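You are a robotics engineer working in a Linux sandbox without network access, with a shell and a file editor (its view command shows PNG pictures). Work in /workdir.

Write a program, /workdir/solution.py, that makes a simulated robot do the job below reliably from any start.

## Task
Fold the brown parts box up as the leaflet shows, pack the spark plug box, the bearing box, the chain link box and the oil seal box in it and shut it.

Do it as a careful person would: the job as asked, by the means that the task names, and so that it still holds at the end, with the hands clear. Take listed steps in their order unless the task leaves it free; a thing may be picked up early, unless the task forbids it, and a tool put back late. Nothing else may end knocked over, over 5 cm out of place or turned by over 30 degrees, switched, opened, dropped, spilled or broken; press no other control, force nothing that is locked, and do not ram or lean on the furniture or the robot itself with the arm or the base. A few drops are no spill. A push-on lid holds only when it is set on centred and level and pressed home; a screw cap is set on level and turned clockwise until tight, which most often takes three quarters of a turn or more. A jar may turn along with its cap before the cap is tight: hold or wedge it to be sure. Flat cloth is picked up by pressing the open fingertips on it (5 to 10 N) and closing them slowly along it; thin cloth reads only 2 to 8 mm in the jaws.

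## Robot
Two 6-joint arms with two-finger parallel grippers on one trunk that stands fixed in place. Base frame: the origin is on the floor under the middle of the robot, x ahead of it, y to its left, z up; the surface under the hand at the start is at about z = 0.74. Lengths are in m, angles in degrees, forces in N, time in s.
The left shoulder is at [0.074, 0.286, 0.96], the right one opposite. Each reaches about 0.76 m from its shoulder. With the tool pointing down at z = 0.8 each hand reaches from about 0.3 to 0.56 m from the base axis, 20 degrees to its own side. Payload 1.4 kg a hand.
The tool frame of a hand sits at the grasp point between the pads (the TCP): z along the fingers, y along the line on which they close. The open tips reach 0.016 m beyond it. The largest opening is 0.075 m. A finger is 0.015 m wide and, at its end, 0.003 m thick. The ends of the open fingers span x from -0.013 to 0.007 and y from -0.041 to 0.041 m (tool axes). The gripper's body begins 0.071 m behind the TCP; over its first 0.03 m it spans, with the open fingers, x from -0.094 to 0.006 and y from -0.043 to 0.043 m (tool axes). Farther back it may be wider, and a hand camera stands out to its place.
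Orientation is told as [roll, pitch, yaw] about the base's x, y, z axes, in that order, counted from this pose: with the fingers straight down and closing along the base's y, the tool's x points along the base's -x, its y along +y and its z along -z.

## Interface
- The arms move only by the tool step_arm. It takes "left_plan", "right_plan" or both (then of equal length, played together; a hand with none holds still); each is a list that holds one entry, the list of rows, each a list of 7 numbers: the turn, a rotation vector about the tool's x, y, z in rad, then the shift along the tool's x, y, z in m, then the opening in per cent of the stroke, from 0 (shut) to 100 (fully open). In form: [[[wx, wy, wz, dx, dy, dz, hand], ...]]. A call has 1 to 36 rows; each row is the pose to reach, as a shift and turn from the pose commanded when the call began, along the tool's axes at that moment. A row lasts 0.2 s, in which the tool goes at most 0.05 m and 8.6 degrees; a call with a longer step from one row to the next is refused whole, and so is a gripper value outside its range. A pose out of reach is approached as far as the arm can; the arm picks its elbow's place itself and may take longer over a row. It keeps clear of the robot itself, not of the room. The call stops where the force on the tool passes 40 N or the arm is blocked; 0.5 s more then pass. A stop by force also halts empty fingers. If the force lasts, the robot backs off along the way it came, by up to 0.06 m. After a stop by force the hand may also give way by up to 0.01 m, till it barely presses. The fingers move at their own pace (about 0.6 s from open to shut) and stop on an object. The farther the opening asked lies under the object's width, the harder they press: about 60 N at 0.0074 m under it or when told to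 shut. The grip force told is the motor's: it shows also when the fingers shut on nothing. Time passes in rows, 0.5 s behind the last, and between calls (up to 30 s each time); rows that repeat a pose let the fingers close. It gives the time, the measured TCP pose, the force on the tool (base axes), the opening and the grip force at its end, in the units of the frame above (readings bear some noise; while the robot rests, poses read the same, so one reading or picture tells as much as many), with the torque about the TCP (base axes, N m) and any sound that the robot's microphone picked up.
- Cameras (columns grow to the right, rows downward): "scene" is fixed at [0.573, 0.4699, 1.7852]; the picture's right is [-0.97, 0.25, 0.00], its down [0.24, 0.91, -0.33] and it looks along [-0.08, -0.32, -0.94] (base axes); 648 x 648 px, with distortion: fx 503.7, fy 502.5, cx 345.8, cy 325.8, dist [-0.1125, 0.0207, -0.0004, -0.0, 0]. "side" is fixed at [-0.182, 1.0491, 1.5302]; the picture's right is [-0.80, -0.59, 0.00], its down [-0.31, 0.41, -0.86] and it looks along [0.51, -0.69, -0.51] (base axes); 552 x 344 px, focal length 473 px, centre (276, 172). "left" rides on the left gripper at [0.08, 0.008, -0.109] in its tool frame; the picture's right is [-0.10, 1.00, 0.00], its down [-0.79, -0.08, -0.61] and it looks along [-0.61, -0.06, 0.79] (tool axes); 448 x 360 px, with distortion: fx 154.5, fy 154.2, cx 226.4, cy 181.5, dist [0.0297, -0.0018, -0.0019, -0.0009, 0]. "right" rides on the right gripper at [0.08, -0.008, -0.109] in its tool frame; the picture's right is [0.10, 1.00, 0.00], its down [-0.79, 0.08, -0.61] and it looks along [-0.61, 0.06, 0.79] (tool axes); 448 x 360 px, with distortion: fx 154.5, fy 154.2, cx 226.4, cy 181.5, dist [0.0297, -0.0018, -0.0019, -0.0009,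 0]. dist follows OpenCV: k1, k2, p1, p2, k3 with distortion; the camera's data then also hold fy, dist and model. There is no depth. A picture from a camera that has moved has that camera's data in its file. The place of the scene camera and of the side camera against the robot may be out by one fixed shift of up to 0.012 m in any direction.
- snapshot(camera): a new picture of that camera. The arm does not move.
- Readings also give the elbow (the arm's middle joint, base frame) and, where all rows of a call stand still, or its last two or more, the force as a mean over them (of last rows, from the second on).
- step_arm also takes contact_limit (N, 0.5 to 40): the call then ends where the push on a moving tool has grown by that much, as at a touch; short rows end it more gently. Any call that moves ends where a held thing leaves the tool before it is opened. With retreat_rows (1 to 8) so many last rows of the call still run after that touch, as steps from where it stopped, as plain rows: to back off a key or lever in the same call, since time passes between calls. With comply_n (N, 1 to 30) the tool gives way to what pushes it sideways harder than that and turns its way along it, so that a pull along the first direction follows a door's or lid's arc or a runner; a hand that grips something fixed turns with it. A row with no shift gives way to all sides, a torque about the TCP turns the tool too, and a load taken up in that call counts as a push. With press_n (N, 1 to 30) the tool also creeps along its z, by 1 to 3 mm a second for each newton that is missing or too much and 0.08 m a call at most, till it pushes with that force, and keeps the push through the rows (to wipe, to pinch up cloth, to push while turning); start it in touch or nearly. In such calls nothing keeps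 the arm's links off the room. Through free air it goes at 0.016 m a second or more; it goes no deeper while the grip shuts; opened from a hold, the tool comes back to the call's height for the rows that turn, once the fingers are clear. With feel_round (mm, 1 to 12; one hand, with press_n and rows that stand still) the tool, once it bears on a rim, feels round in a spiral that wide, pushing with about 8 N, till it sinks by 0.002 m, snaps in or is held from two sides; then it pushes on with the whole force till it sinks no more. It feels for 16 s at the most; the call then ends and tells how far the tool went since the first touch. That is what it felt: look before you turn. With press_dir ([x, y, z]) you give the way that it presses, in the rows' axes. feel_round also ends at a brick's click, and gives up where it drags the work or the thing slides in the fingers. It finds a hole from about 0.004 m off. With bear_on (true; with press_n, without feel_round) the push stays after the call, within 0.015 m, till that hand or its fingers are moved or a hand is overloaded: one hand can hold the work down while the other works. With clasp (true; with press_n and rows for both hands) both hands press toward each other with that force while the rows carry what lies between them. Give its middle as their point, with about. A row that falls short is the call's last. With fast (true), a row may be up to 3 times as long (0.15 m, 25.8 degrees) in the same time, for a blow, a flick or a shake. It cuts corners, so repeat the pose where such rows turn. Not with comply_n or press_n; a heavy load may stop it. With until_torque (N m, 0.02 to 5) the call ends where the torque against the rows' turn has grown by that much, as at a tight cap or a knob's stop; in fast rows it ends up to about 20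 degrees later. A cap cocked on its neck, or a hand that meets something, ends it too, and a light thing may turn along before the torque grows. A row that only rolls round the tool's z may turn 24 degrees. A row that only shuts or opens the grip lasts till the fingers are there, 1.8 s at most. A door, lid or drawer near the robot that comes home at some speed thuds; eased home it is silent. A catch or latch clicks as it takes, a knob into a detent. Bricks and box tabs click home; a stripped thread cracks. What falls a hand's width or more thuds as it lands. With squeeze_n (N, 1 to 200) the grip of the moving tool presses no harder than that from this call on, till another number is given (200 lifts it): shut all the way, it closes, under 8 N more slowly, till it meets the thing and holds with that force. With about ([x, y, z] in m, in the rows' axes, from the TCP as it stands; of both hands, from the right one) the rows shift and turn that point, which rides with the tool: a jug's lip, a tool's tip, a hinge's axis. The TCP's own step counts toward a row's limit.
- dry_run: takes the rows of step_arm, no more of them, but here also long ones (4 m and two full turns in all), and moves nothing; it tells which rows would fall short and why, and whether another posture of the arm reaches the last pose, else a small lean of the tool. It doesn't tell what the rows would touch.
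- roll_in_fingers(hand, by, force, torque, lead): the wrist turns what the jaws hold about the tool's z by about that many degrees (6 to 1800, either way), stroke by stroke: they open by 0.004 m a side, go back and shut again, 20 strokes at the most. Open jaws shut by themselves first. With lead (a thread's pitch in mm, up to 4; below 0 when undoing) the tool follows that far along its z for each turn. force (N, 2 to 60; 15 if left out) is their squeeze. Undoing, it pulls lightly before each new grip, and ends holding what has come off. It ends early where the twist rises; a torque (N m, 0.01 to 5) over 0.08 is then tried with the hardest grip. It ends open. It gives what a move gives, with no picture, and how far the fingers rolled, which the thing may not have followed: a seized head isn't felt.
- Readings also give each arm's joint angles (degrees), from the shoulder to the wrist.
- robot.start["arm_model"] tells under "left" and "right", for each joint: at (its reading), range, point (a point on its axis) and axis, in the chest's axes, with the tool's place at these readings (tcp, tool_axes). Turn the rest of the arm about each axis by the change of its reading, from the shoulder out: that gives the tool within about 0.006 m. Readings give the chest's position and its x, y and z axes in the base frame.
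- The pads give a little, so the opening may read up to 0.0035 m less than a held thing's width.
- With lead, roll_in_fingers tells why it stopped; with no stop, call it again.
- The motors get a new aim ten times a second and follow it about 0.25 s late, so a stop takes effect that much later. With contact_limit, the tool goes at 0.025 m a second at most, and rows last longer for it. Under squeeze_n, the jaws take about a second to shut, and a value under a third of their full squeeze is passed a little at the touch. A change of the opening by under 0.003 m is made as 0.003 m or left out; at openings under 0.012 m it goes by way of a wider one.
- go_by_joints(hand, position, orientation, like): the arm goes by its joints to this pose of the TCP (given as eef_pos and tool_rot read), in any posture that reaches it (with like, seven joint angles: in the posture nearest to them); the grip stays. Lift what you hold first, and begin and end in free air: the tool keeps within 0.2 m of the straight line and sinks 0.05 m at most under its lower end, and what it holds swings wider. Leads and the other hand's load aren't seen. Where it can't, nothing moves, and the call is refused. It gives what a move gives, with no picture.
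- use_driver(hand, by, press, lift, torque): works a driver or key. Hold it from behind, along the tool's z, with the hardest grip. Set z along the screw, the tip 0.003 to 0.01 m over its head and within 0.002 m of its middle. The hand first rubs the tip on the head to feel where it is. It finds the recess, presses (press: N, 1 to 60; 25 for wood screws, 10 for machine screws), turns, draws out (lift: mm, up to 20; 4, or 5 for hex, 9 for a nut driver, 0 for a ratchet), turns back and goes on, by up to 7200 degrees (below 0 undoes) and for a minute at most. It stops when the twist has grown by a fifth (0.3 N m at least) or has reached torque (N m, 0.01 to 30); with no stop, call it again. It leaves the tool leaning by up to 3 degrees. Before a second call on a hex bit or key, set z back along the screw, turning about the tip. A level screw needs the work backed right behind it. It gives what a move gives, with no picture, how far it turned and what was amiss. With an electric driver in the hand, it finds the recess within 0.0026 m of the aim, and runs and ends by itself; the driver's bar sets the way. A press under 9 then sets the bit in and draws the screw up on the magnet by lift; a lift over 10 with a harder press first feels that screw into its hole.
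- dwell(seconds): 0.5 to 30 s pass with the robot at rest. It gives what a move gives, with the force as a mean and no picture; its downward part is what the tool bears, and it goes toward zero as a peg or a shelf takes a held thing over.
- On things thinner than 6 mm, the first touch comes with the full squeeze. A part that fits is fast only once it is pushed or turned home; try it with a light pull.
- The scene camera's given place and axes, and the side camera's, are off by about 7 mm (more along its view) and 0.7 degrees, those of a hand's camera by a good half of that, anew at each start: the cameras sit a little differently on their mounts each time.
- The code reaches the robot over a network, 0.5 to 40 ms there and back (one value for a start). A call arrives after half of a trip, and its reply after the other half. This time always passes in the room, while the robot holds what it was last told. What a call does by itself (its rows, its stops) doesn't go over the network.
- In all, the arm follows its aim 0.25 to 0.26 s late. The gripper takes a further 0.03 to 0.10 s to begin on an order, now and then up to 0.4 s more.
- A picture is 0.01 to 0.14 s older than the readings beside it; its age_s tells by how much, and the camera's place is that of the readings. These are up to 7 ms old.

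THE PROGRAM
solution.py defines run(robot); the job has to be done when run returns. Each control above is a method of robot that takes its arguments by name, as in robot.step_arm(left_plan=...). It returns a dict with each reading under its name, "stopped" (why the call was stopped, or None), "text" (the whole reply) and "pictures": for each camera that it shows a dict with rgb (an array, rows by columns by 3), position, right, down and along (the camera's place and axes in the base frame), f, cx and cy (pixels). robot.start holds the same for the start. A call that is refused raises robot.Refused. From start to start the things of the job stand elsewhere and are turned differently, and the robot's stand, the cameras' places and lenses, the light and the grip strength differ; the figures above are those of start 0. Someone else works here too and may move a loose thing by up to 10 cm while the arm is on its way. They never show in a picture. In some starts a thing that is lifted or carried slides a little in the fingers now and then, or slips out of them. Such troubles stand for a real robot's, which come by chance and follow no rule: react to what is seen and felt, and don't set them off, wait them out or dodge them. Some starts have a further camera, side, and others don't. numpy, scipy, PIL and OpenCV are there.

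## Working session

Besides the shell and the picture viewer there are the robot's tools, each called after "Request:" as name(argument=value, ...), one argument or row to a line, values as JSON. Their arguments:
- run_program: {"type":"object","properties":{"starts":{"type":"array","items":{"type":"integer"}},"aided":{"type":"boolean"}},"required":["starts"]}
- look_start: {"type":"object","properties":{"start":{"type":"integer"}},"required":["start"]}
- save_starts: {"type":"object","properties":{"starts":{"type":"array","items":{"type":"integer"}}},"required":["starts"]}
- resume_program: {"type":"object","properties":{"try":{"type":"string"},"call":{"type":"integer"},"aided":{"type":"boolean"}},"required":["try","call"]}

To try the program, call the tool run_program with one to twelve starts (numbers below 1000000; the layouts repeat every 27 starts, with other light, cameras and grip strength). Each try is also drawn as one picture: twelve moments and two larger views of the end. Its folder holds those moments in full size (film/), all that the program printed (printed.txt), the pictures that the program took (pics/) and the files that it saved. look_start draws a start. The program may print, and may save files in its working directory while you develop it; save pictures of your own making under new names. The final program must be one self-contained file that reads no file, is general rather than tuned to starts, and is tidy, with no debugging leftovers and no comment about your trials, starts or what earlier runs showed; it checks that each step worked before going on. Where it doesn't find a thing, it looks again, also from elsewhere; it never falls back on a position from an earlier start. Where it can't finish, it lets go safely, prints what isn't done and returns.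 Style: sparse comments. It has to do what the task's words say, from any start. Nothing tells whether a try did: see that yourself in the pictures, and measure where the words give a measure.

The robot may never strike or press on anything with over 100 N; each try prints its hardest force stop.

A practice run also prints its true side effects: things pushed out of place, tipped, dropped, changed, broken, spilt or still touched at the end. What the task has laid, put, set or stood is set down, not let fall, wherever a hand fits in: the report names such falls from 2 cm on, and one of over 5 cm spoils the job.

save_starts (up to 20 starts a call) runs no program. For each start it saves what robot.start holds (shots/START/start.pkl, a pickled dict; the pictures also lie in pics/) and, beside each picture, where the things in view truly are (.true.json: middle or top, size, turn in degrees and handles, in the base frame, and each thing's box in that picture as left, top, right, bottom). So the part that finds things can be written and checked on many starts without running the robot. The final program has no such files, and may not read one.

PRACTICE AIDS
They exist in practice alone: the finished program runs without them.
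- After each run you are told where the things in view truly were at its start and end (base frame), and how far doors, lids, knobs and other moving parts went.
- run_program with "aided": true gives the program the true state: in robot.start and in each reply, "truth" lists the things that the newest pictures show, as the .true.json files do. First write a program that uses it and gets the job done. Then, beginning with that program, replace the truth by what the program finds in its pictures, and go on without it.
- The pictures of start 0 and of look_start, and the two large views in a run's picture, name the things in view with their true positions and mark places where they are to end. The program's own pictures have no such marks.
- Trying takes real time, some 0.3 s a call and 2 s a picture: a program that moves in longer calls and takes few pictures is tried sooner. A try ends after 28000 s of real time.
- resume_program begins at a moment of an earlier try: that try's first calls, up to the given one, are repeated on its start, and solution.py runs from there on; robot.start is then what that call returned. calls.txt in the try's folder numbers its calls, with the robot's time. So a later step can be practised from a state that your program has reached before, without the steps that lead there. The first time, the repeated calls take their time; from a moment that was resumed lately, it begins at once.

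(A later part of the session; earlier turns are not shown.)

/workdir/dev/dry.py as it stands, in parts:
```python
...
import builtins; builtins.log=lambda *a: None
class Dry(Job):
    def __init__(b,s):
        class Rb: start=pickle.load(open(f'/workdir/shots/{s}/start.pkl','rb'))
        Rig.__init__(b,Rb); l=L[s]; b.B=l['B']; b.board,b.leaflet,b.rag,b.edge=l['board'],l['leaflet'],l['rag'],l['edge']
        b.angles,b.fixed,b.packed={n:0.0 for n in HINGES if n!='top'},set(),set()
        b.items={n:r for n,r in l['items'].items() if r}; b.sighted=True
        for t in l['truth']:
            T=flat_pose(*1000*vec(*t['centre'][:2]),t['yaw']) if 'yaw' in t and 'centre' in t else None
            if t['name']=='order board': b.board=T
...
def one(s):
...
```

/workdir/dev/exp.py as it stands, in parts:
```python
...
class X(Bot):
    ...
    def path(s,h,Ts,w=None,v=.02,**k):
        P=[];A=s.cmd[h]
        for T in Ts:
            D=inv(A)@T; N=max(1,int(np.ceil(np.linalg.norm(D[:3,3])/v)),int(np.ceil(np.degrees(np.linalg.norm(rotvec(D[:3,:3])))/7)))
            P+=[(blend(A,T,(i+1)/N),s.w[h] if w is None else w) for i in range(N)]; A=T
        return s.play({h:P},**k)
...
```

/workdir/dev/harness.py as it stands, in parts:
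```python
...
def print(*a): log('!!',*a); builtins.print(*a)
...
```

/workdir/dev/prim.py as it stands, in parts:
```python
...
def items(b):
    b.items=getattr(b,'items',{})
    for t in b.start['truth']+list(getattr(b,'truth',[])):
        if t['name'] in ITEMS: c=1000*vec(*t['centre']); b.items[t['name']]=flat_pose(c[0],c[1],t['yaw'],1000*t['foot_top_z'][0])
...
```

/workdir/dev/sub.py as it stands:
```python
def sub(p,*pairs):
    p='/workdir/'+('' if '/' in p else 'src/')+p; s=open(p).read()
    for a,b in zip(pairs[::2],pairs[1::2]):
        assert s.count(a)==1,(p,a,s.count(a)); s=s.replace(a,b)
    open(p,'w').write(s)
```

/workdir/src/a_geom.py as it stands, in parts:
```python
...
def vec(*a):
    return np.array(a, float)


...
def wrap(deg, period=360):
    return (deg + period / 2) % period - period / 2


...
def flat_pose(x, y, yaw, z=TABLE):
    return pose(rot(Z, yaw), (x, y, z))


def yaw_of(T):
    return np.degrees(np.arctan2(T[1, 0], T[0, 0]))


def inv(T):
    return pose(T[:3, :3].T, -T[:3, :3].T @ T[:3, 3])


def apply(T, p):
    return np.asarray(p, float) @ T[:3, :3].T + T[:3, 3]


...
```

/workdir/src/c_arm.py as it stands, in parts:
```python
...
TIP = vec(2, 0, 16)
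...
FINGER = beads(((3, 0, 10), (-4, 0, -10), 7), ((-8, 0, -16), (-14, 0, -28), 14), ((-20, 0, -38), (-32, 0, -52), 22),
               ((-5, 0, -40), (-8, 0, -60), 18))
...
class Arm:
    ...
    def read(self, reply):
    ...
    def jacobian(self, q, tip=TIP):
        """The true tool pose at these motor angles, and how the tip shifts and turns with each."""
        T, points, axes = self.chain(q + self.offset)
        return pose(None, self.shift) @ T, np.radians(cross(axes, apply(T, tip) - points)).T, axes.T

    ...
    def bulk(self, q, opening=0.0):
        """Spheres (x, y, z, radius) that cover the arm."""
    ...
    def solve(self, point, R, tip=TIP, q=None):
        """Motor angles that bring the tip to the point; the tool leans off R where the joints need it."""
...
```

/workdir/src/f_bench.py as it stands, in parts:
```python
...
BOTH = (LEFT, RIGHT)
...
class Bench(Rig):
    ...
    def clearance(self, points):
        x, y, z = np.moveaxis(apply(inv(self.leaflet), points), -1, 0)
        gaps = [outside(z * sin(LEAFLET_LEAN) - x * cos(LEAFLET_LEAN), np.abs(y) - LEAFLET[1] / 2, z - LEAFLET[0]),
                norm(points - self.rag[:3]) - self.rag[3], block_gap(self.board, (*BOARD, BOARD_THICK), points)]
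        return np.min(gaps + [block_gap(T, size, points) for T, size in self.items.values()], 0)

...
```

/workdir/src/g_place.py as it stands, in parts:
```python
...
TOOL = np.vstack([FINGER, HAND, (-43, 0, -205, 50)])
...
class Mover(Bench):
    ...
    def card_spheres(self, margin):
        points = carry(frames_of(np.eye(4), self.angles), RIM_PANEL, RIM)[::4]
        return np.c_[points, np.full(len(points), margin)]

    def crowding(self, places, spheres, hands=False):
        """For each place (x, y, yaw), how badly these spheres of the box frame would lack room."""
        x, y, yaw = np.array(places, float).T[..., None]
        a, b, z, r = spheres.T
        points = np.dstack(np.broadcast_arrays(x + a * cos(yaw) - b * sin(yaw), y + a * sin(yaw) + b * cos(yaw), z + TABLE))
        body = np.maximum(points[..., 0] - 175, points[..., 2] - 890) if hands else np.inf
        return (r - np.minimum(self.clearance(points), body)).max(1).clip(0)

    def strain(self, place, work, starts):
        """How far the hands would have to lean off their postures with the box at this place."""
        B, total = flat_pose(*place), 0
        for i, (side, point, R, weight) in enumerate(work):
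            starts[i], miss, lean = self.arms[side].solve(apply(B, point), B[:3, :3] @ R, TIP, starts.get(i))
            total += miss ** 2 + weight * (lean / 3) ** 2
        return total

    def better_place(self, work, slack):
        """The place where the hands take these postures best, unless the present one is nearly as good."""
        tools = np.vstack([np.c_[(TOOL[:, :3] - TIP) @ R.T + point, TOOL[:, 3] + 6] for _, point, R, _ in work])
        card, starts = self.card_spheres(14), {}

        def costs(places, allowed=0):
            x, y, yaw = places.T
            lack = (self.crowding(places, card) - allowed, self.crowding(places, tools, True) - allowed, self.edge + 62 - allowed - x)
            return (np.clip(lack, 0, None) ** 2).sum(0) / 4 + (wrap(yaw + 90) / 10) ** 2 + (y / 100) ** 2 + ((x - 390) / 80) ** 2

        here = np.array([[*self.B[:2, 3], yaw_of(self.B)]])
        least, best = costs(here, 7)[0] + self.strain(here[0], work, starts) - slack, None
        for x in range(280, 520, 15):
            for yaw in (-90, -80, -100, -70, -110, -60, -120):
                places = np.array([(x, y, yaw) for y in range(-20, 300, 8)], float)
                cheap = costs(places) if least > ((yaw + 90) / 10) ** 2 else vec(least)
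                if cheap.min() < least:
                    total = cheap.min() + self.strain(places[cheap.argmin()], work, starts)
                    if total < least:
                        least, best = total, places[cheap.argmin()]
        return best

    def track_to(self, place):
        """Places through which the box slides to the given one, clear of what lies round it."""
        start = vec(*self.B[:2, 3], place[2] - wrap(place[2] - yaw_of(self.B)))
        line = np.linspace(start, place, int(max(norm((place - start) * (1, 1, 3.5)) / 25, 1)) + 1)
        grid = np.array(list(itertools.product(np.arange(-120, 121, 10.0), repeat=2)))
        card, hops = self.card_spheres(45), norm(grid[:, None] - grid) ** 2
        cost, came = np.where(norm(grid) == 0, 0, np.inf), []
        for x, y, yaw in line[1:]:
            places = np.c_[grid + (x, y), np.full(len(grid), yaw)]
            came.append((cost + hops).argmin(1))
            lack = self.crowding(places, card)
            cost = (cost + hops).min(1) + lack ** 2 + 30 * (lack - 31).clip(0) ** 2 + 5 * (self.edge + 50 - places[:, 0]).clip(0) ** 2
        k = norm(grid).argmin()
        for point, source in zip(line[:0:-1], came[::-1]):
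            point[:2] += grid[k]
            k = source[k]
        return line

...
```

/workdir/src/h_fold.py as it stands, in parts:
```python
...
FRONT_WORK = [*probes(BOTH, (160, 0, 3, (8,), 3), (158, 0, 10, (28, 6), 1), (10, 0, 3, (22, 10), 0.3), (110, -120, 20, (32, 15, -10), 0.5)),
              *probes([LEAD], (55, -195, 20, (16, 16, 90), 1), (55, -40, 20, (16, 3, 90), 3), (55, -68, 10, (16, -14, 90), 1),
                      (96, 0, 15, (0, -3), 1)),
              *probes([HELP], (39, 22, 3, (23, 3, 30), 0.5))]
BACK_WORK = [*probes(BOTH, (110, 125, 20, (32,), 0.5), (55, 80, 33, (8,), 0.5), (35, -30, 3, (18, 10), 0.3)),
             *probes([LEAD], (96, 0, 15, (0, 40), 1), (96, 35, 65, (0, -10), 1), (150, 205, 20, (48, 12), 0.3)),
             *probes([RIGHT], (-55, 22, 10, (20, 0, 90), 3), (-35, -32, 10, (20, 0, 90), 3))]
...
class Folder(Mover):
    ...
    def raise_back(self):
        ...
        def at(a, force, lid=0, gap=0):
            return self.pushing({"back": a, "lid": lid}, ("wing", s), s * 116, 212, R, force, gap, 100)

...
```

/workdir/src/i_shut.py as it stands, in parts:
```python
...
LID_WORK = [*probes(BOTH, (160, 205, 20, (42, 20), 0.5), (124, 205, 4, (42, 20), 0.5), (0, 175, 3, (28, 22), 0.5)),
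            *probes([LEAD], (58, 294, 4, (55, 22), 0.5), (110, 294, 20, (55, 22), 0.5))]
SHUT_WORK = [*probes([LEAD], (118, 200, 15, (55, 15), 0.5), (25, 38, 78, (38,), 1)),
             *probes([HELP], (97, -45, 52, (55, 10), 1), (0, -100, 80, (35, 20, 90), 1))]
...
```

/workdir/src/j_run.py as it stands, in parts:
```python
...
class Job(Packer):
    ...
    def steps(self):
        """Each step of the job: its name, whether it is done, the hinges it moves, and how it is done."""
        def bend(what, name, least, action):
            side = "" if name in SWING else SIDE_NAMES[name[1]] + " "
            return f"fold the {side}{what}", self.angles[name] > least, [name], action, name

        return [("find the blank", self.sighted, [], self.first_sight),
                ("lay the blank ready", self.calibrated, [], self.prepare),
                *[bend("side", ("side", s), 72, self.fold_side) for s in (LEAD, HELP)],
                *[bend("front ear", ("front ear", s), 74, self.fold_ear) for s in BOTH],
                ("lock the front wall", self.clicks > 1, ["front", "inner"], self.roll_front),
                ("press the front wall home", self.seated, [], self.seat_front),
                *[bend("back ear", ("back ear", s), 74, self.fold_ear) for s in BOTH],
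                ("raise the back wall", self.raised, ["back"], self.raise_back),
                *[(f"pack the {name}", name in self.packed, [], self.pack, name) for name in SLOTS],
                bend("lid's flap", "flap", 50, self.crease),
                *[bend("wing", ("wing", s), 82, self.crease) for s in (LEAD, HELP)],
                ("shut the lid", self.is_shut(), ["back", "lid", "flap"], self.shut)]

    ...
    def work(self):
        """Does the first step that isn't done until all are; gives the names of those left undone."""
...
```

Request:
resume_program(
  try="072_start9",
  call=432,
  aided=true,
)

```text
start 9: the program ran to its end; ended at 741 s after 40 calls; force stops 0; side effects: none; picture: runs/074_start9/film.png
truly, at the start (base frame, m): brown parts box middle [0.494, 0.107, 0.741], turned 2.0 degrees; spark plug box middle [0.557, -0.187, 0.76], turned -159.0 degrees; brown parts box inside top [0.494, 0.109, 0.743], turned 2.0 degrees; bearing box middle [0.478, -0.217, 0.758], turned -159.0 degrees; chain link box middle [0.599, -0.295, 0.758], turned -159.0 degrees; oil seal box middle [0.519, -0.326, 0.757], turned -159.0 degrees; brown parts box left front ear middle [0.376, 0.004, 0.741], turned to -0.0 degrees (shut 90.0, open 0.0); brown parts box left side middle [0.372, 0.102, 0.741], turned to 0.0 degrees (shut 90.0, open 0.0); brown parts box left back ear middle [0.368, 0.198, 0.741], turned to 0.0 degrees (shut 90.0, open 0.0); brown parts box front wall middle [0.498, 0.01, 0.741], turned to -0.0 degrees (shut 90.0, open 0.0); brown parts box wall top middle [0.499, -0.019, 0.741], turned to -0.0 degrees (shut 90.0, open 0.0); brown parts box inner wall middle [0.5, -0.048, 0.741], turned to -0.0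 degrees (shut 90.0, open 0.0); brown parts box back wall middle [0.49, 0.204, 0.741], turned to -0.0 degrees (shut 90.0, open 0.0); brown parts box left lid wing middle [0.374, 0.294, 0.741], turned to 0.0 degrees (shut 90.0, open 0.0); brown parts box lid middle [0.486, 0.296, 0.741], turned to 0.0 degrees (shut 90.0, open 0.0); brown parts box right front ear middle [0.62, 0.015, 0.741], turned to -0.0 degrees (shut 90.0, open 0.0)
truly, at the end (base frame, m): brown parts box middle [0.368, 0.004, 0.741], turned -81.0 degrees; spark plug box middle [0.332, 0.029, 0.754], turned 8.0 degrees; brown parts box inside top [0.369, 0.005, 0.743], turned -81.0 degrees; bearing box middle [0.378, 0.061, 0.752], turned -81.0 degrees; chain link box middle [0.408, -0.003, 0.752], turned 8.0 degrees; oil seal box middle [0.356, -0.05, 0.751], turned 9.0 degrees; brown parts box left lid wing middle [0.44, 0.107, 0.85], turned to 94.9 degrees (shut 90.0, open 0.0); brown parts box left side middle [0.353, 0.1, 0.767], turned to 90.3 degrees (shut 90.0, open 0.0); brown parts box left front ear middle [0.29, 0.06, 0.767], turned to 89.6 degrees (shut 90.0, open 0.0); brown parts box right front ear middle [0.311, -0.072, 0.766], turned to 89.6 degrees (shut 90.0, open 0.0); brown parts box right side middle [0.383, -0.09, 0.767], turned to 91.5 degrees (shut 90.0, open 0.0); brown parts box left back ear middle [0.425, 0.082, 0.767], turned to 90.0 degrees (shut 90.0, open 0.0); brown parts box right lid wing middle [0.468, -0.071, 0.85], turned to 94.7 degrees (shut 90.0, open 0.0); order board middle [0.536, -0.257, 0.744], turned -159.0 degrees; brown parts box wall top middle [0.3, -0.006, 0.793], turned to 87.1 degrees (shut 90.0, open 0.0); brown parts box lid flap middle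 [0.456, 0.018, 0.923], turned to 62.9 degrees (shut 90.0, open 0.0)
truly, parts that move: brown parts box left front ear turns from 90 (shut) to 0 (open) degrees: -0 at the start, -78.9 to 154 on the way, 89.6 at the end; brown parts box left side turns from 90 (shut) to 0 (open) degrees: 0 at the start, 0 to 161.3 on the way, 90.3 at the end; brown parts box left back ear turns from 90 (shut) to 0 (open) degrees: 0 at the start, -78.9 to 157.6 on the way, 90 at the end; brown parts box front wall turns from 90 (shut) to 0 (open) degrees: -0 at the start, -0.1 to 90.6 on the way, 89.4 at the end; brown parts box wall top turns from 90 (shut) to 0 (open) degrees: -0 at the start, -0 to 98.3 on the way, 87.1 at the end; brown parts box inner wall turns from 90 (shut) to 0 (open) degrees: -0 at the start, -0 to 110 on the way, 92.1 at the end; brown parts box back wall turns from 90 (shut) to 0 (open) degrees: -0 at the start, -1.1 to 90.5 on the way, 71.9 at the end; brown parts box left lid wing turns from 90 (shut) to 0 (open) degrees: 0 at the start, 0 to 172 on the way, 94.9 at the end
shut the lid: the lid has sprung up
```

```bash
cd /workdir; dev/lc 074_start9 446 475 230 | sed -E 's/ dq\[[^]]*\] aim\[[^]]*\]//g'; python dev/show.py 074_start9 452 462 lr 4
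```

```text
 446 l goal[-35. 22.1 122. ] tip[-33.1 21.4 122.3] F[ 1. 8. -1.] w0.0
 447 l goal[-35. 5.2 106. ] tip[-33.5 6.2 106.7] F[ 2. 6. -1.] w0.0
 448 l goal[-35. -1.1 97. ] tip[-34.5 -1.4 95.7] F[-1. 0. 3.] w0.0
 449 l goal[-25. 37.4 78.9] tip[-26.5 38.4 77.3] F[-3. -4. 3.] w0.0
 450 r goal[132. -60. 72.] tip[132.7 -54.6 72.7] F[-0. 1. -4.] w0.0
 453 shut box(365,10,-81) err(-1,-4,0.4) back=91/90 lid=59/57 flap=58/62 Lbe=88/90 Lw=98/95 Rbe=88 Rw=98/95
 454 r goal[ 0. -79.3 127. ] tip[ 3.8 -82.4 126.1] F[1. 0. 2.] w0.0
 455 r goal[ -0. -71. 111.] tip[ 2.2 -70.8 111.4] F[-1. -1. 3.] w0.0
 456 l goal[-25. 37.4 78.9] tip[-25.9 32.7 74.7] F[-0. 5. 5.] w0.0 r goal[ 0. -49.3 96.1] tip[ 2.5 -54.4 95. ] F[ 2. -9. 0.] w0.0 dq[-0.4 -0.2 -0.2 1.8 -1.3 0.1] aim[-0
 458 <flap in> lid=65 flap=97 Lw=95 top=86 l[-26. 33. 75.]F[-0. 5. 5.] r[ 3. -54. 95.]F[ 2. -9. 0.]
 459 l goal[-25. 33.1 71.2] tip[-26.8 30.8 67.2] F[-5. 7. 14.] w0.0 r goal[ -0. -56.3 65.3] tip[ 3.7 -61.5 63.5] F[ 1. -4. 6.] w0.0 dq[-0.2 -0.4 0.3 1.3 -0.7 0.1] aim[
 461 <e20> lid=74 flap=95 Lw=95 l[-27. 31. 67.]F[-5. 7. 14.] r[ 4. -62. 64.]F[ 1. -4. 6.]
 462 l goal[-25. 31. 65.4] tip[-27.6 29. 64. ] F[-11. 4. 26.] w0.0
 464 <pressed> lid=74 flap=95 Lw=95 l[-28. 29. 64.]F[-11. 4. 26.] r[ 3. -61. 64.]F[ 1. -5. 6.]
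 465 l goal[-25. 31. 65.4] tip[-23.3 30. 66.6] F[-8. -0. 12.] w0.0 r goal[ 13.4 -83.3 108.7] tip[ 12.5 -79.6 111.8] F[-0. -1. -3.] w0.0 dq[-0.4 -0.4 0.5 -1.5 -0.4 -0.3] 
 466 l goal[-25. 34.5 128.3] tip[-25.5 35.5 129.3] F[ 1. -0. -3.] w0.0
 467 l goal[-355.5 -67.7 210. ] tip[-354.8 -69.5 208.8] F[1. 4. 2.] w0.0
 468 r goal[ 335. -182.4 210. ] tip[ 335.1 -183.9 210.9] F[-0. 2. -2.] w0.0
 469 inspect box(362,6,-81) err(-3,-6,0.1) back=44 lid=45 flap=88/63 Lbe=88/90 Lw=98/95 Rbe=88 Rw=98/95
 469 inspect box(363,6,-81) err(-3,-5,0.1) back=46 lid=43 flap=88 Lbe=88 Lw=98 Rbe=88 Rw=98
!! shut the lid: the lid has sprung up
 472 <failed> flap=63 Lw=95 Rw=95
6
```

View /tmp/m.png

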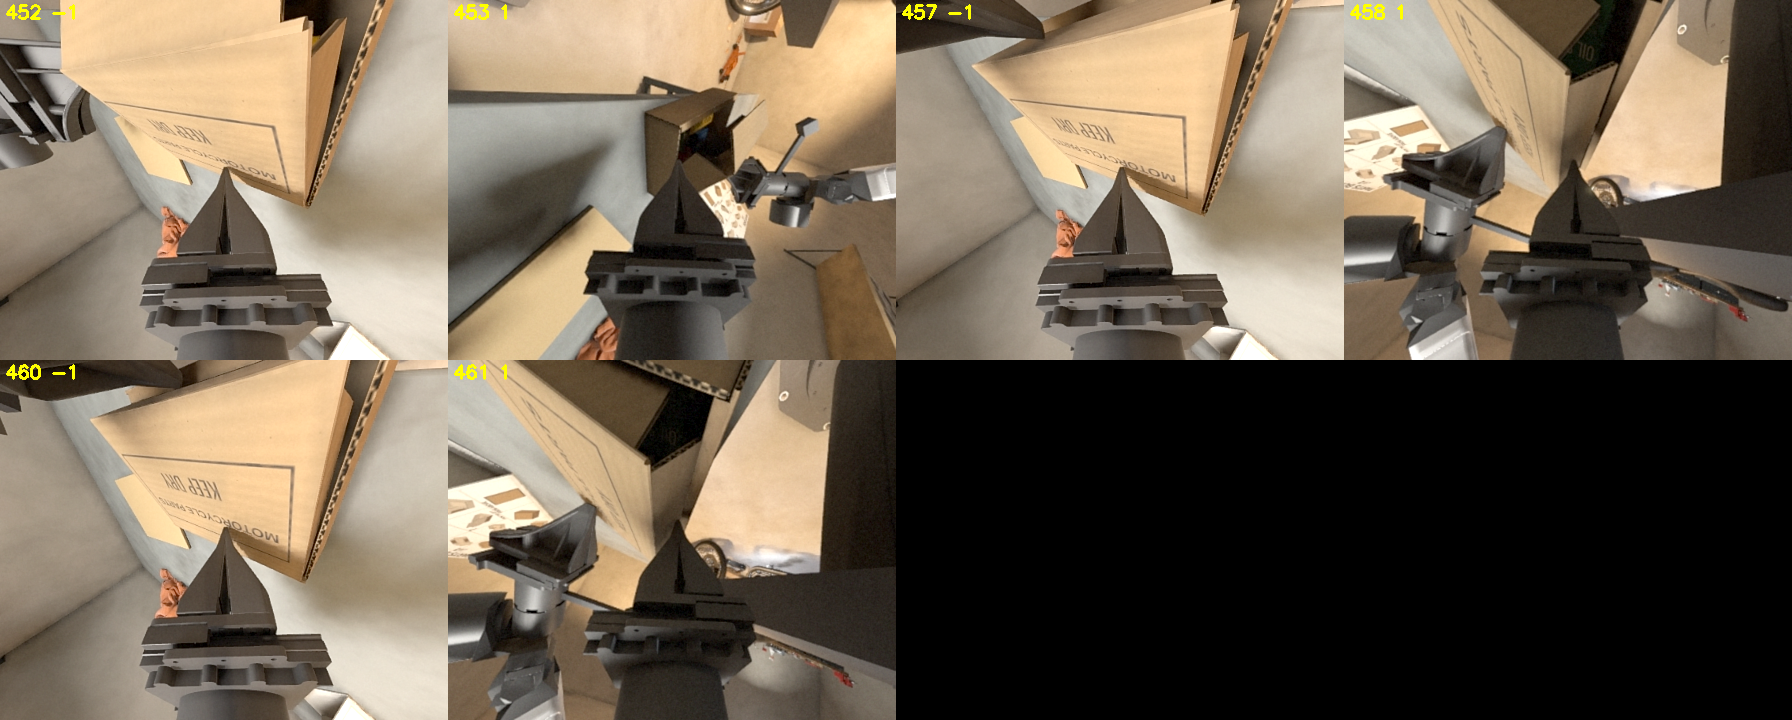

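```bash
cd /workdir; PYTHONPATH=dev python - <<'E'
from sub import sub
s=open('/workdir/src/g_place.py').read()
a=s.index('    def strain(self'); b=s.index('    def track_to(self')
s=s[:a]+'''    def strain(self, place, work, starts):
        """How far the arms would fall short of these postures, or lack room in them, with the box at this place."""
        B, total = flat_pose(*place), 0
        for i, (side, point, R, weight) in enumerate(work):
            arm = self.arms[side]
            starts[i], miss, lean = arm.solve(apply(B, point), B[:3, :3] @ R, TIP, starts.get(i))
            spheres = arm.bulk(starts[i])[2 * len(FINGER):]
            lack = (spheres[:, 3] + 18 - self.clearance(spheres[:, :3])).max().clip(0)
            total += miss ** 2 + weight * (lean / 3) ** 2 + lack ** 2 / 8
        return total

    def better_place(self, work, slack):
        """The place where the hands take these postures best, unless the present one is nearly as good."""
        tools = np.vstack([np.c_[(TOOL[:, :3] - TIP) @ R.T + point, TOOL[:, 3] + 6] for _, point, R, _ in work])
        card, starts = self.card_spheres(14), {}

        def costs(places, allowed=0):
            x, y, yaw = places.T
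            lack = (self.crowding(places, card) - allowed, self.crowding(places, tools, True) - allowed, self.edge + 62 - allowed - x)
            return (np.clip(lack, 0, None) ** 2).sum(0) / 4 + (wrap(yaw + 90) / 10) ** 2 + (y / 100) ** 2 + ((x - 390) / 80) ** 2

        def cost(place, limit=np.inf, allowed=0):
            cheap = costs(place[None], allowed)[0]
            return cheap + (self.strain(place, work, starts) if cheap < limit else 0)

        needed = cost(vec(*self.B[:2, 3], yaw_of(self.B)), allowed=7) - slack
        if needed <= 0:
            return None
        least = np.inf
        for yaw, x in itertools.product((-90, -80, -100, -70, -110), range(280, 520, 20)):
            places = np.array([(x, y, yaw) for y in range(-40, 300, 8)], float)
            place = places[costs(places).argmin()]
            if (total := cost(place, least)) < least:
                least, best = total, place
        for size in (16, 16, 16, 8, 8, 4):
            for step in itertools.product((0, -size, size), (0, -size, size), (0, -size / 4, size / 4)):
                if (total := cost(best + step, least)) < least - 0.3:
                    least, best = total, best + step
        return best if least < needed else None

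'''+s[b:]
open('/workdir/src/g_place.py','w').write(s)
sub('h_fold.py','(150, 205, 20, (48, 12), 0.3)','(156, 208, 35, (48, 12), 0.3), (156, 208, 85, (48, 12), 0.3)')
sub('i_shut.py','(110, 294, 20, (55, 22), 0.5))]','(110, 294, 20, (55, 22), 0.5), (103, 280, 40, (52, 15), 0.3))]','(118, 200, 15, (55, 15), 0.5)','(123, 205, 30, (55, 15), 0.5)')
E
OMP_NUM_THREADS=1 timeout 570 python dev/dry.py 0 5 10 26 1 6 7 19 23 24
```

```text
0 prepare(460,32,-90) fold_ea(380,0,-82) near-4@L:raise_back crease(316,0,-72) shut(364,0,-84) 32s
5 prepare(468,216,-97) lean14@R:hold lean13@R:hold fold_ea(384,148,-71) lean22@R:fold_ear near4@L:raise_back lean13@R:set_down crease(288,120,-80) shut(368,152,-78) near0@L:shut 113s
10 prepare(460,112,-90) fold_ea(380,48,-76) crease(340,16,-82) crease(320,40,-76) shut(368,48,-82) 36s
26 prepare(460,184,-92) fold_ea(372,132,-81) lean12@R:fold_ear crease(360,112,-80) crease(344,140,-79) 80s
1 prepare(460,64,-90) fold_ea(384,-16,-74) near-14@L:raise_back crease(272,0,-72) shut(356,0,-76) near1@L:shut 32s
6 prepare(460,96,-90) fold_ea(356,48,-98) crease(280,64,-96) shut(360,64,-78) 32s
7 prepare(460,136,-92) fold_ea(364,96,-90) crease(340,96,-84) shut(380,96,-90) 35s
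19 prepare(460,0,-90) fold_ea(380,0,-90) crease(320,0,-90) shut(380,0,-90) 29s
23 prepare(464,72,-90) fold_ea(384,-16,-70) near-9@L:raise_back crease(316,-56,-76) crease(316,-48,-65) shut(360,8,-72) near-7@L:shut 39s
24 prepare(460,184,-92) fold_ea(368,120,-86) crease(328,96,-82) shut(380,128,-86) 56s
```

```bash
cd /workdir; cat > /tmp/d1.py <<'E'
import sys; sys.path[:0]=['/workdir/dev']
import dry; from dry import *
old=Dry.play
def play(b,plans,**o):
    for k,rows in plans.items():
        best=None
        for i,r in enumerate(rows):
            S=b.arms[k].bulk(r[0]); c=b.clearance(S[:,:3])-S[:,3]; c[S[:,3]==b.arms[k].load]=99
            if b.step=='pack': c[:2*len(FINGER)]=99
            if best is None or c.min()<best[0]: best=(c.min(),i,len(rows),c.argmin(),apply(inv(b.B),S[c.argmin(),:3]),S[c.argmin(),3],apply(inv(b.B)@b.arms[k].jacobian(r[0])[0],TIP))
        if best and best[0]<4: print(b.step,k,sys._getframe(1).f_code.co_name,*[np.round(x) for x in best])
    old(b,plans,**o)
Dry.play=play
for s in sys.argv[1:]: print(one(int(s)))
E
python /tmp/d1.py 1 23
```

```text
raise_back -1 move -14.0 3 22 41 [-219.  284.   58.] 17.0 [-116.  217.    4.]
shut -1 move -1.0 3 26 41 [-187.  276.   48.] 17.0 [-78. 210.   7.]
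1 prepare(460,64,-90) fold_ea(384,-16,-74) near-14@L:raise_back crease(272,0,-72) shut(356,0,-76) near1@L:shut 32s
raise_back -1 move -13.0 2 22 41 [-235.  284.   58.] 17.0 [-132.  217.    4.]
shut -1 move -7.0 1 26 41 [-214.  276.   48.] 17.0 [-105.  210.    7.]
23 prepare(464,72,-90) fold_ea(384,-16,-70) near-9@L:raise_back crease(316,-56,-76) crease(316,-48,-65) shut(360,8,-72) near-7@L:shut 42s
```

```bash
cd /workdir; PYTHONPATH=dev python - <<'E'
from sub import sub
sub('h_fold.py','(156, 208, 35, (48, 12), 0.3), (156, 208, 85, (48, 12), 0.3)','(148, 205, 4, (48, 12), 0.3), (156, 200, 55, (48, 12), 0.3)','s * 116, 212, R','s * 116, 200, R')
sub('i_shut.py','(103, 280, 40, (52, 15), 0.3))]','(103, 280, 10, (52, 15), 0.3))]','(123, 205, 30, (55, 15), 0.5)','(120, 208, 7, (55, 15), 0.5)')
E
OMP_NUM_THREADS=1 timeout 570 python dev/dry.py 0 5 10 26 1 6 7 19 23 24 2 3 4 8 9 11 12 13
```

```text
0 prepare(460,32,-90) fold_ea(380,0,-80) crease(316,0,-72) shut(360,0,-82) 31s
5 prepare(468,216,-97) lean14@R:hold lean13@R:hold fold_ea(380,148,-69) lean23@R:fold_ear lean12@R:set_down crease(288,120,-80) shut(360,152,-76) 115s
10 prepare(460,112,-90) fold_ea(380,52,-78) crease(340,16,-82) crease(320,40,-76) shut(360,40,-80) 35s
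26 prepare(460,184,-92) fold_ea(372,132,-81) lean12@R:fold_ear crease(360,112,-80) crease(344,140,-79) 77s
1 prepare(460,64,-90) fold_ea(384,-24,-71) crease(272,0,-72) shut(352,0,-74) 36s
6 prepare(460,96,-90) fold_ea(352,48,-97) crease(280,64,-96) shut(364,64,-74) 32s
7 prepare(460,136,-92) fold_ea(364,96,-90) crease(340,96,-84) shut(380,96,-90) 35s
19 prepare(460,0,-90) fold_ea(380,0,-90) crease(320,0,-90) shut(380,0,-90) 29s
23 prepare(464,72,-90) fold_ea(388,-20,-66) lean12@R:fold_ear crease(316,-56,-76) crease(316,-48,-64) shut(348,16,-71) 44s
24 prepare(460,184,-92) fold_ea(368,120,-86) crease(328,96,-82) shut(368,120,-86) 52s
2 prepare(460,136,-94) fold_ea(380,80,-86) crease(360,56,-82) 47s
3 prepare(460,80,-88) fold_ea(384,56,-73) near2@L:raise_back crease(280,48,-72) shut(356,80,-76) 38s
4 prepare(460,88,-90) fold_ea(380,28,-75) crease(320,16,-80) shut(380,32,-80) 29s
8 prepare(460,72,-90) fold_ea(380,16,-84) crease(320,8,-90) shut(380,16,-90) 33s
9 prepare(460,48,-90) fold_ea(380,32,-90) crease(364,0,-78) 31s
11 prepare(460,0,-90) fold_ea(380,0,-90) crease(320,0,-90) shut(380,0,-90) 34s
12 prepare(460,88,-90) fold_ea(380,8,-90) crease(320,16,-90) shut(380,8,-90) 33s
13 prepare(458,44,-83) fold_ea(380,24,-90) crease(364,0,-84) 35s
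```

```bash
cd /workdir; for s in 2 5 6 7 9 10 21 23 26; do echo "== $s"; awk '/FOLD THE (LEFT|RIGHT) SIDE/{f=1} /FRONT EAR/{f=0} f' runs/072_start$s/log.txt | grep -E "stay|fold_side" | head -7 | sed -E 's/ err\([^)]*\)//; s/ m [-0-9].*//; s/ (L|R)(f|b)e=[-0-9/]+//g; s/ fold_side//; s/ stay/S/; s/box//' | tr '\n' ' '; echo; done; dev/lc 072_start7 60 175 200 | head -30
```

```text
== 2
 132S (457,133,-81)  139 (458,134,-82) Ls=14/15  145 (458,135,-82) Ls=88/88  149S (457,134,-81) Ls=88/88  156 (457,134,-82) Ls=88/88 Rs=17/18  162 (457,134,-82) Ls=89/88 Rs=86/85 
== 5
 68S (471,219,-99)  75 (479,232,-99) Ls=5/0  80 (480,233,-99) Ls=15/13  101S (478,232,-99) Ls=11/13  111S (478,220,-99) Ls=10/7  134S (485,233,-98) Ls=5/7  144S (481,220,-99) Ls=5/7 
== 6
 70S (468,123,-88)  77 (469,123,-88) Ls=13/11  83 (469,125,-89) Ls=88/87  87S (469,123,-88) Ls=89/87  94 (469,122,-88) Ls=89/87 Rs=15/18  100 (469,123,-88) Ls=89/87 Rs=86/85 
== 7
 70S (470,165,-89)  77 (471,166,-89) Ls=15/14  83 (472,169,-89) Ls=87/87  87S (471,170,-89) Ls=88/87  94 (472,169,-90) Ls=88/87 Rs=13/6  100 (471,169,-90) Ls=89/87 Rs=12/8  104S (471,169,-90) Ls=89/87 Rs=12/8 
== 9
 139S (449,53,-83)  146 (450,54,-83) Ls=15/17  152 (450,56,-83) Ls=87/88  156S (450,57,-83) Ls=87/88  163 (450,56,-83) Ls=87/88 Rs=15/10  169 (451,56,-84) Ls=88/88 Rs=86/86 
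== 10
 71S (463,118,-96)  78 (465,121,-97) Ls=14/15  84 (465,119,-96) Ls=86/87  88S (464,120,-96) Ls=86/87  95 (465,119,-96) Ls=86/87 Rs=15/17  101 (465,120,-96) Ls=87/87 Rs=86/88 
== 21
 119S (461,164,-87)  126 (461,165,-87) Ls=15/15  132 (461,167,-87) Ls=88/87  136S (461,166,-87) Ls=88/87  143 (461,165,-87) Ls=88/87 Rs=15/19  149 (461,166,-87) Ls=89/87 Rs=86/86 
== 23
 56S (466,77,-103)  67S (466,52,-94)  74 (467,54,-94) Ls=15/14  80 (467,54,-94) Ls=87/87  84S (467,55,-94) Ls=87/87  91 (467,54,-94) Ls=87/87 Rs=16/18  97 (467,54,-94) Ls=87/87 Rs=86/87 
== 26
 68S (467,201,-100)  75 (474,211,-100) Ls=13/0  81 (473,211,-99) Ls=6/0  85S (473,212,-100) Ls=6/0  92 (481,223,-99) Ls=16/0  98 (480,222,-99) Ls=-3/0  103S (480,223,-99) Ls=-3/0 
 66 calibrate box(467,164,-90) err(2,2,-0.6)
 calib [ 1.6 -1.1 -0.3 -1.4 2.9 0.8] [-2. 4. -6.] [ 0.2 0.3 0. -0.8 0.7 3.2] [ 1. -5. 2.] box(470,165,-89) err(-0,5,-0.5) items 4
66 t=110 cpu=19 FOLD THE LEFT SIDE
 70 stay box(470,165,-89) err(0,5,-0.4)
 77 fold_side box(471,166,-89) err(0,6,-0.4) Ls=15/14
 83 fold_side box(472,169,-89) err(1,6,-0.3) Ls=87/87 Lfe=-39/-40 Lbe=-35/-40
83 t=145 cpu=22 FOLD THE RIGHT SIDE
 87 stay box(471,170,-89) err(-1,5,-0.5) Ls=88/87 Lfe=-39/-40 Lbe=-36/-40
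 lean off 91 right 11
 94 fold_side box(472,169,-90) err(-0,6,-0.6) Ls=88/87 Lfe=-39/-40 Lbe=-36/-40 Rs=13/6
 100 fold_side box(471,169,-90) err(-1,5,-0.7) Ls=89/87 Lfe=-39/-40 Lbe=-36/-40 Rs=12/8 Rbe=8/0
100 t=178 cpu=26 FOLD THE RIGHT SIDE
 104 stay box(471,169,-90) err(-1,5,-0.7) Ls=89/87 Lfe=-39/-40 Lbe=-37/-40 Rs=12/8 Rbe=8/0
 112 fold_side box(472,169,-90) err(-1,6,-0.8) Ls=90/87 Lfe=-39/-40 Lbe=-37/-40 Rs=86/86 Rfe=-39/-38 Rbe=-37/-38
112 t=199 cpu=29 FOLD THE LEFT FRONT EAR
 116 stay box(472,168,-90) err(0,6,-0.6) Ls=87/87 Lfe=-40/-40 Lbe=-37 Rs=86/86 Rfe=-39/-38 Rbe=-38/-38
 lean off 116 right 11
 lean off 117 right 11
 129 fold_ear box(475,173,-90) err(-0,5,-0.6) Ls=86/82 Lfe=86/86 Lbe=-37 Rs=87/86 Rfe=-39/-38 Rbe=-38/-38
129 t=225 cpu=31 FOLD THE RIGHT FRONT EAR
 133 stay box(475,174,-90) err(-1,5,-0.6) Ls=85/82 Lfe=86/86 Lbe=-37/-39 Rs=86/86 Rfe=-39/-38 Rbe=-38
 146 fold_ear box(475,173,-90) err(-1,5,-0.7) Ls=84/82 Lfe=86/86 Lbe=-38/-39 Rs=85/82 Rfe=92/90 Rbe=-38
146 t=251 cpu=33 LOCK THE FRONT WALL
 150 stay box(475,173,-90) err(-1,5,-0.7) Ls=84/82 Lfe=86/86 Lbe=-38/-39 Rs=84/82 Rfe=93/90 Rbe=-38
 158 tip_over box(483,171,-90) err(0,6,-0.9) front=27/26 Ls=85/88 Lfe=86/85 Lbe=-38/-39 Rs=84/82 Rfe=93/89 Rbe=-38
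 163 stay box(483,170,-90) err(1,6,-0.8) front=27/26 Ls=87/88 Lfe=85/85 Lbe=-38/-39 Rs=84/82 Rfe=92/89 Rbe=-38/-38
 168 stay box(483,169,-91) err(-0,5,-0.2) front=26/25 Ls=87/88 Lfe=85/85 Lbe=-38 Rs=89/87 Rfe=90/89 Rbe=-38/-38
 lean off 168 right 12
 lean off 169 right 12
```

```bash
cd /workdir; cat > /tmp/d2.py <<'E'
import sys; sys.path[:0]=['/workdir/dev']
import dry; from dry import *
import h_fold
M=np.diag([-1.,1,1])
def mirror(work,keep=0):
    out=[(-s,(-p[0],p[1],p[2]),M@R@np.diag([1.,-1,1]),w) for s,p,R,w in work[:len(work)-keep]]
    return out+work[len(work)-keep:]
UP={('side',s):90 for s in BOTH}; UP.update({(k,s):90 for s in BOTH for k in('front ear','back ear')},front=90,top=90,inner=90)
def f(s):
    b=Dry(s); o=f'{s}'
    for tag,W,A,keep in (('F',FRONT_WORK,{},0),('B',BACK_WORK,UP,2),('L',LID_WORK,{**UP,'back':13},0),('S',SHUT_WORK,{**UP,'back':13,'flap':64,('wing',1):90,('wing',-1):90},0)):
        b.angles=A
        if tag=='L': b.items={}
        for w in (W,mirror(W,keep)):
            b.B=flat_pose(0,0,0); p=b.better_place(w,0); o+=f' {tag}({p[0]:.0f},{p[1]:.0f},{p[2]:.0f}){b.strain(p,w,{}):.0f}'
        o+=' |'
    return o
from multiprocessing import Pool
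for r in Pool(2).imap(f,[5,26,24,7,2,10,23,22,21,20]): print(r,flush=True)
E
OMP_NUM_THREADS=1 timeout 570 python /tmp/d2.py
```

```text
5 F(464,220,-97)12 F(296,88,-56)411 | B(380,148,-69)78 B(352,152,-85)23 | L(272,144,-80)0 L(300,168,-90)1 | S(280,40,-45)0 S(424,168,-96)0 |
26 F(360,140,-79)8 F(296,80,-64)43 | B(384,104,-72)24 B(360,112,-75)31 | L(352,128,-80)2 L(324,208,-98)1 | S(316,16,-41)0 S(388,136,-92)1 |
24 F(364,156,-81)14 F(296,80,-64)43 | B(360,128,-92)3 B(352,120,-84)3 | L(324,112,-84)0 L(316,160,-94)0 | S(300,16,-43)0 S(404,128,-92)0 |
7 F(368,156,-76)8 F(292,76,-67)236 | B(364,96,-90)0 B(360,104,-88)0 | L(340,96,-84)0 L(336,128,-94)0 | S(304,40,-43)0 S(420,88,-96)0 |
2 F(360,140,-80)8 F(300,72,-66)38 | B(380,72,-90)0 B(400,72,-90)3 | L(360,56,-80)0 L(336,120,-94)0 | S(312,-36,-45)0 S(444,80,-98)0 |
10 F(360,140,-80)8 F(316,72,-72)32 | B(380,40,-78)1 B(384,48,-88)0 | L(324,28,-77)0 L(324,80,-90)0 | S(328,-24,-42)0 S(408,72,-92)0 |
23 F(464,72,-90)0 F(360,24,-62)5 | B(332,-72,-34)61 B(312,-116,-32)90 | L(316,-56,-75)0 L(316,4,-86)1 | S(320,-76,-55)0 S(400,8,-90)0 |
22 F(360,140,-79)8 F(296,72,-66)130 | B(372,104,-86)1 B(364,112,-88)2 | L(328,96,-82)0 L(320,152,-94)0 | S(276,-4,-46)1 S(388,112,-92)0 |
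21 F(380,184,-70)9 F(308,100,-58)274 | B(368,112,-86)1 B(372,108,-95)0 | L(360,108,-100)47 L(364,112,-98)0 | S(372,100,-32)52 S(416,104,-96)0 |
20 F(360,152,-83)18 F(304,88,-62)109 | B(368,108,-88)0 B(364,108,-89)1 | L(320,96,-82)0 L(320,144,-94)0 | S(304,24,-43)0 S(384,112,-92)0 |
```

```bash
cd /workdir; sed -i 's/b.B=flat_pose(0,0,0); p=b.better_place(w,0)/b.B=flat_pose(420,100,-90); b.park(*BOTH); p=b.better_place(w,-1000)/' /tmp/d2.py; OMP_NUM_THREADS=1 timeout 570 python /tmp/d2.py
```

```text
multiprocessing.pool.RemoteTraceback: 
"""
Traceback (most recent call last):
  File "/tmp/d2.py", line 15, in f
    b.B=flat_pose(420,100,-90); b.park(*BOTH); p=b.better_place(w,-1000); o+=f' {tag}({p[0]:.0f},{p[1]:.0f},{p[2]:.0f}){b.strain(p,w,{}):.0f}'
                                ~~~~~~^^^^^^^
  File "/workdir/src/f_bench.py", line 93, in park
    self.travel(s, way)
    ~~~~~~~~~~~^^^^^^^^
  File "/workdir/src/c_arm.py", line 305, in travel
    self.play({side: rows or [(arm.goal, arm.drag, arm.push, aim, opening)]}, **options)
    ~~~~~~~~~^^^^^^^^^^^^^^^^^^^^^^^^^^^^^^^^^^^^^^^^^^^^^^^^^^^^^^^^^^^^^^^^^^^^^^^^^^^
  File "/workdir/dev/dry.py", line 43, in play
    s=S[k][2*len(FINGER):] if b.step=='pack' else S[k]; s=s[s[:,3]>0]; s=s[s[:,3]!=b.arms[k].load]; b.mark('near',(b.clearance(s[:,:3])-s[:,3]).min(),k)
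                              ^^^^^^
AttributeError: 'Dry' object has no attribute 'step'. Did you mean: 'steps'?
"""

The above exception was the direct cause of the following exception:

Traceback (most recent call last):
  File "/tmp/d2.py", line 19, in <module>
    for r in Pool(2).imap(f,[5,26,24,7,2,10,23,22,21,20]): print(r,flush=True)
             ~~~~~~~~~~~~^^^^^^^^^^^^^^^^^^^^^^^^^^^^^^^^
AttributeError: 'Dry' object has no attribute 'step'
```

```bash
cd /workdir; sed -i "s/^class Dry(Job):/class Dry(Job):\n    step=''/" dev/dry.py; OMP_NUM_THREADS=1 timeout 570 python /tmp/d2.py
```

```text
5 F(468,216,-97)12 F(456,208,-90)57 | B(380,148,-69)78 B(352,152,-85)23 | L(272,144,-80)0 L(300,168,-90)1 | S(360,152,-76)0 S(380,168,-90)0 |
26 F(460,184,-92)7 F(452,180,-89)25 | B(384,104,-72)24 B(360,112,-75)31 | L(352,128,-80)2 L(324,208,-98)1 | S(360,104,-86)0 S(380,128,-90)1 |
24 F(460,184,-92)8 F(452,184,-90)28 | B(360,128,-92)3 B(352,120,-84)3 | L(324,112,-84)0 L(316,160,-94)0 | S(368,120,-86)0 S(380,128,-90)1 |
7 F(460,136,-92)1 F(460,136,-98)4 | B(364,96,-90)0 B(360,104,-88)0 | L(340,96,-84)0 L(336,128,-94)0 | S(380,96,-90)0 S(380,96,-90)0 |
2 F(460,136,-94)0 F(464,124,-99)2 | B(380,72,-90)0 B(400,72,-90)3 | L(360,56,-80)0 L(336,120,-94)0 | S(380,72,-90)0 S(380,72,-90)1 |
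10 F(460,112,-90)0 F(456,112,-93)2 | B(380,40,-78)1 B(384,48,-88)0 | L(324,28,-77)0 L(324,80,-90)0 | S(360,40,-80)0 S(380,64,-90)0 |
23 F(464,72,-90)0 F(460,64,-94)0 | B(388,-20,-66)11 B(400,24,-90)0 | L(316,-56,-75)0 L(316,4,-86)1 | S(348,16,-71)0 S(400,8,-90)0 |
22 F(464,168,-98)2 F(452,164,-93)11 | B(372,104,-86)1 B(364,112,-88)2 | L(328,96,-82)0 L(320,152,-94)0 | S(376,112,-88)0 S(380,112,-90)0 |
21 F(464,152,-98)1 F(480,148,-109)5 | B(368,112,-86)1 B(372,108,-95)0 | L(360,108,-100)47 L(364,112,-98)0 | S(376,120,-82)0 S(380,112,-90)0 |
20 F(468,156,-95)2 F(464,160,-100)8 | B(360,112,-92)0 B(360,108,-88)1 | L(320,96,-82)0 L(320,144,-94)0 | S(360,112,-86)0 S(380,112,-90)0 |
```

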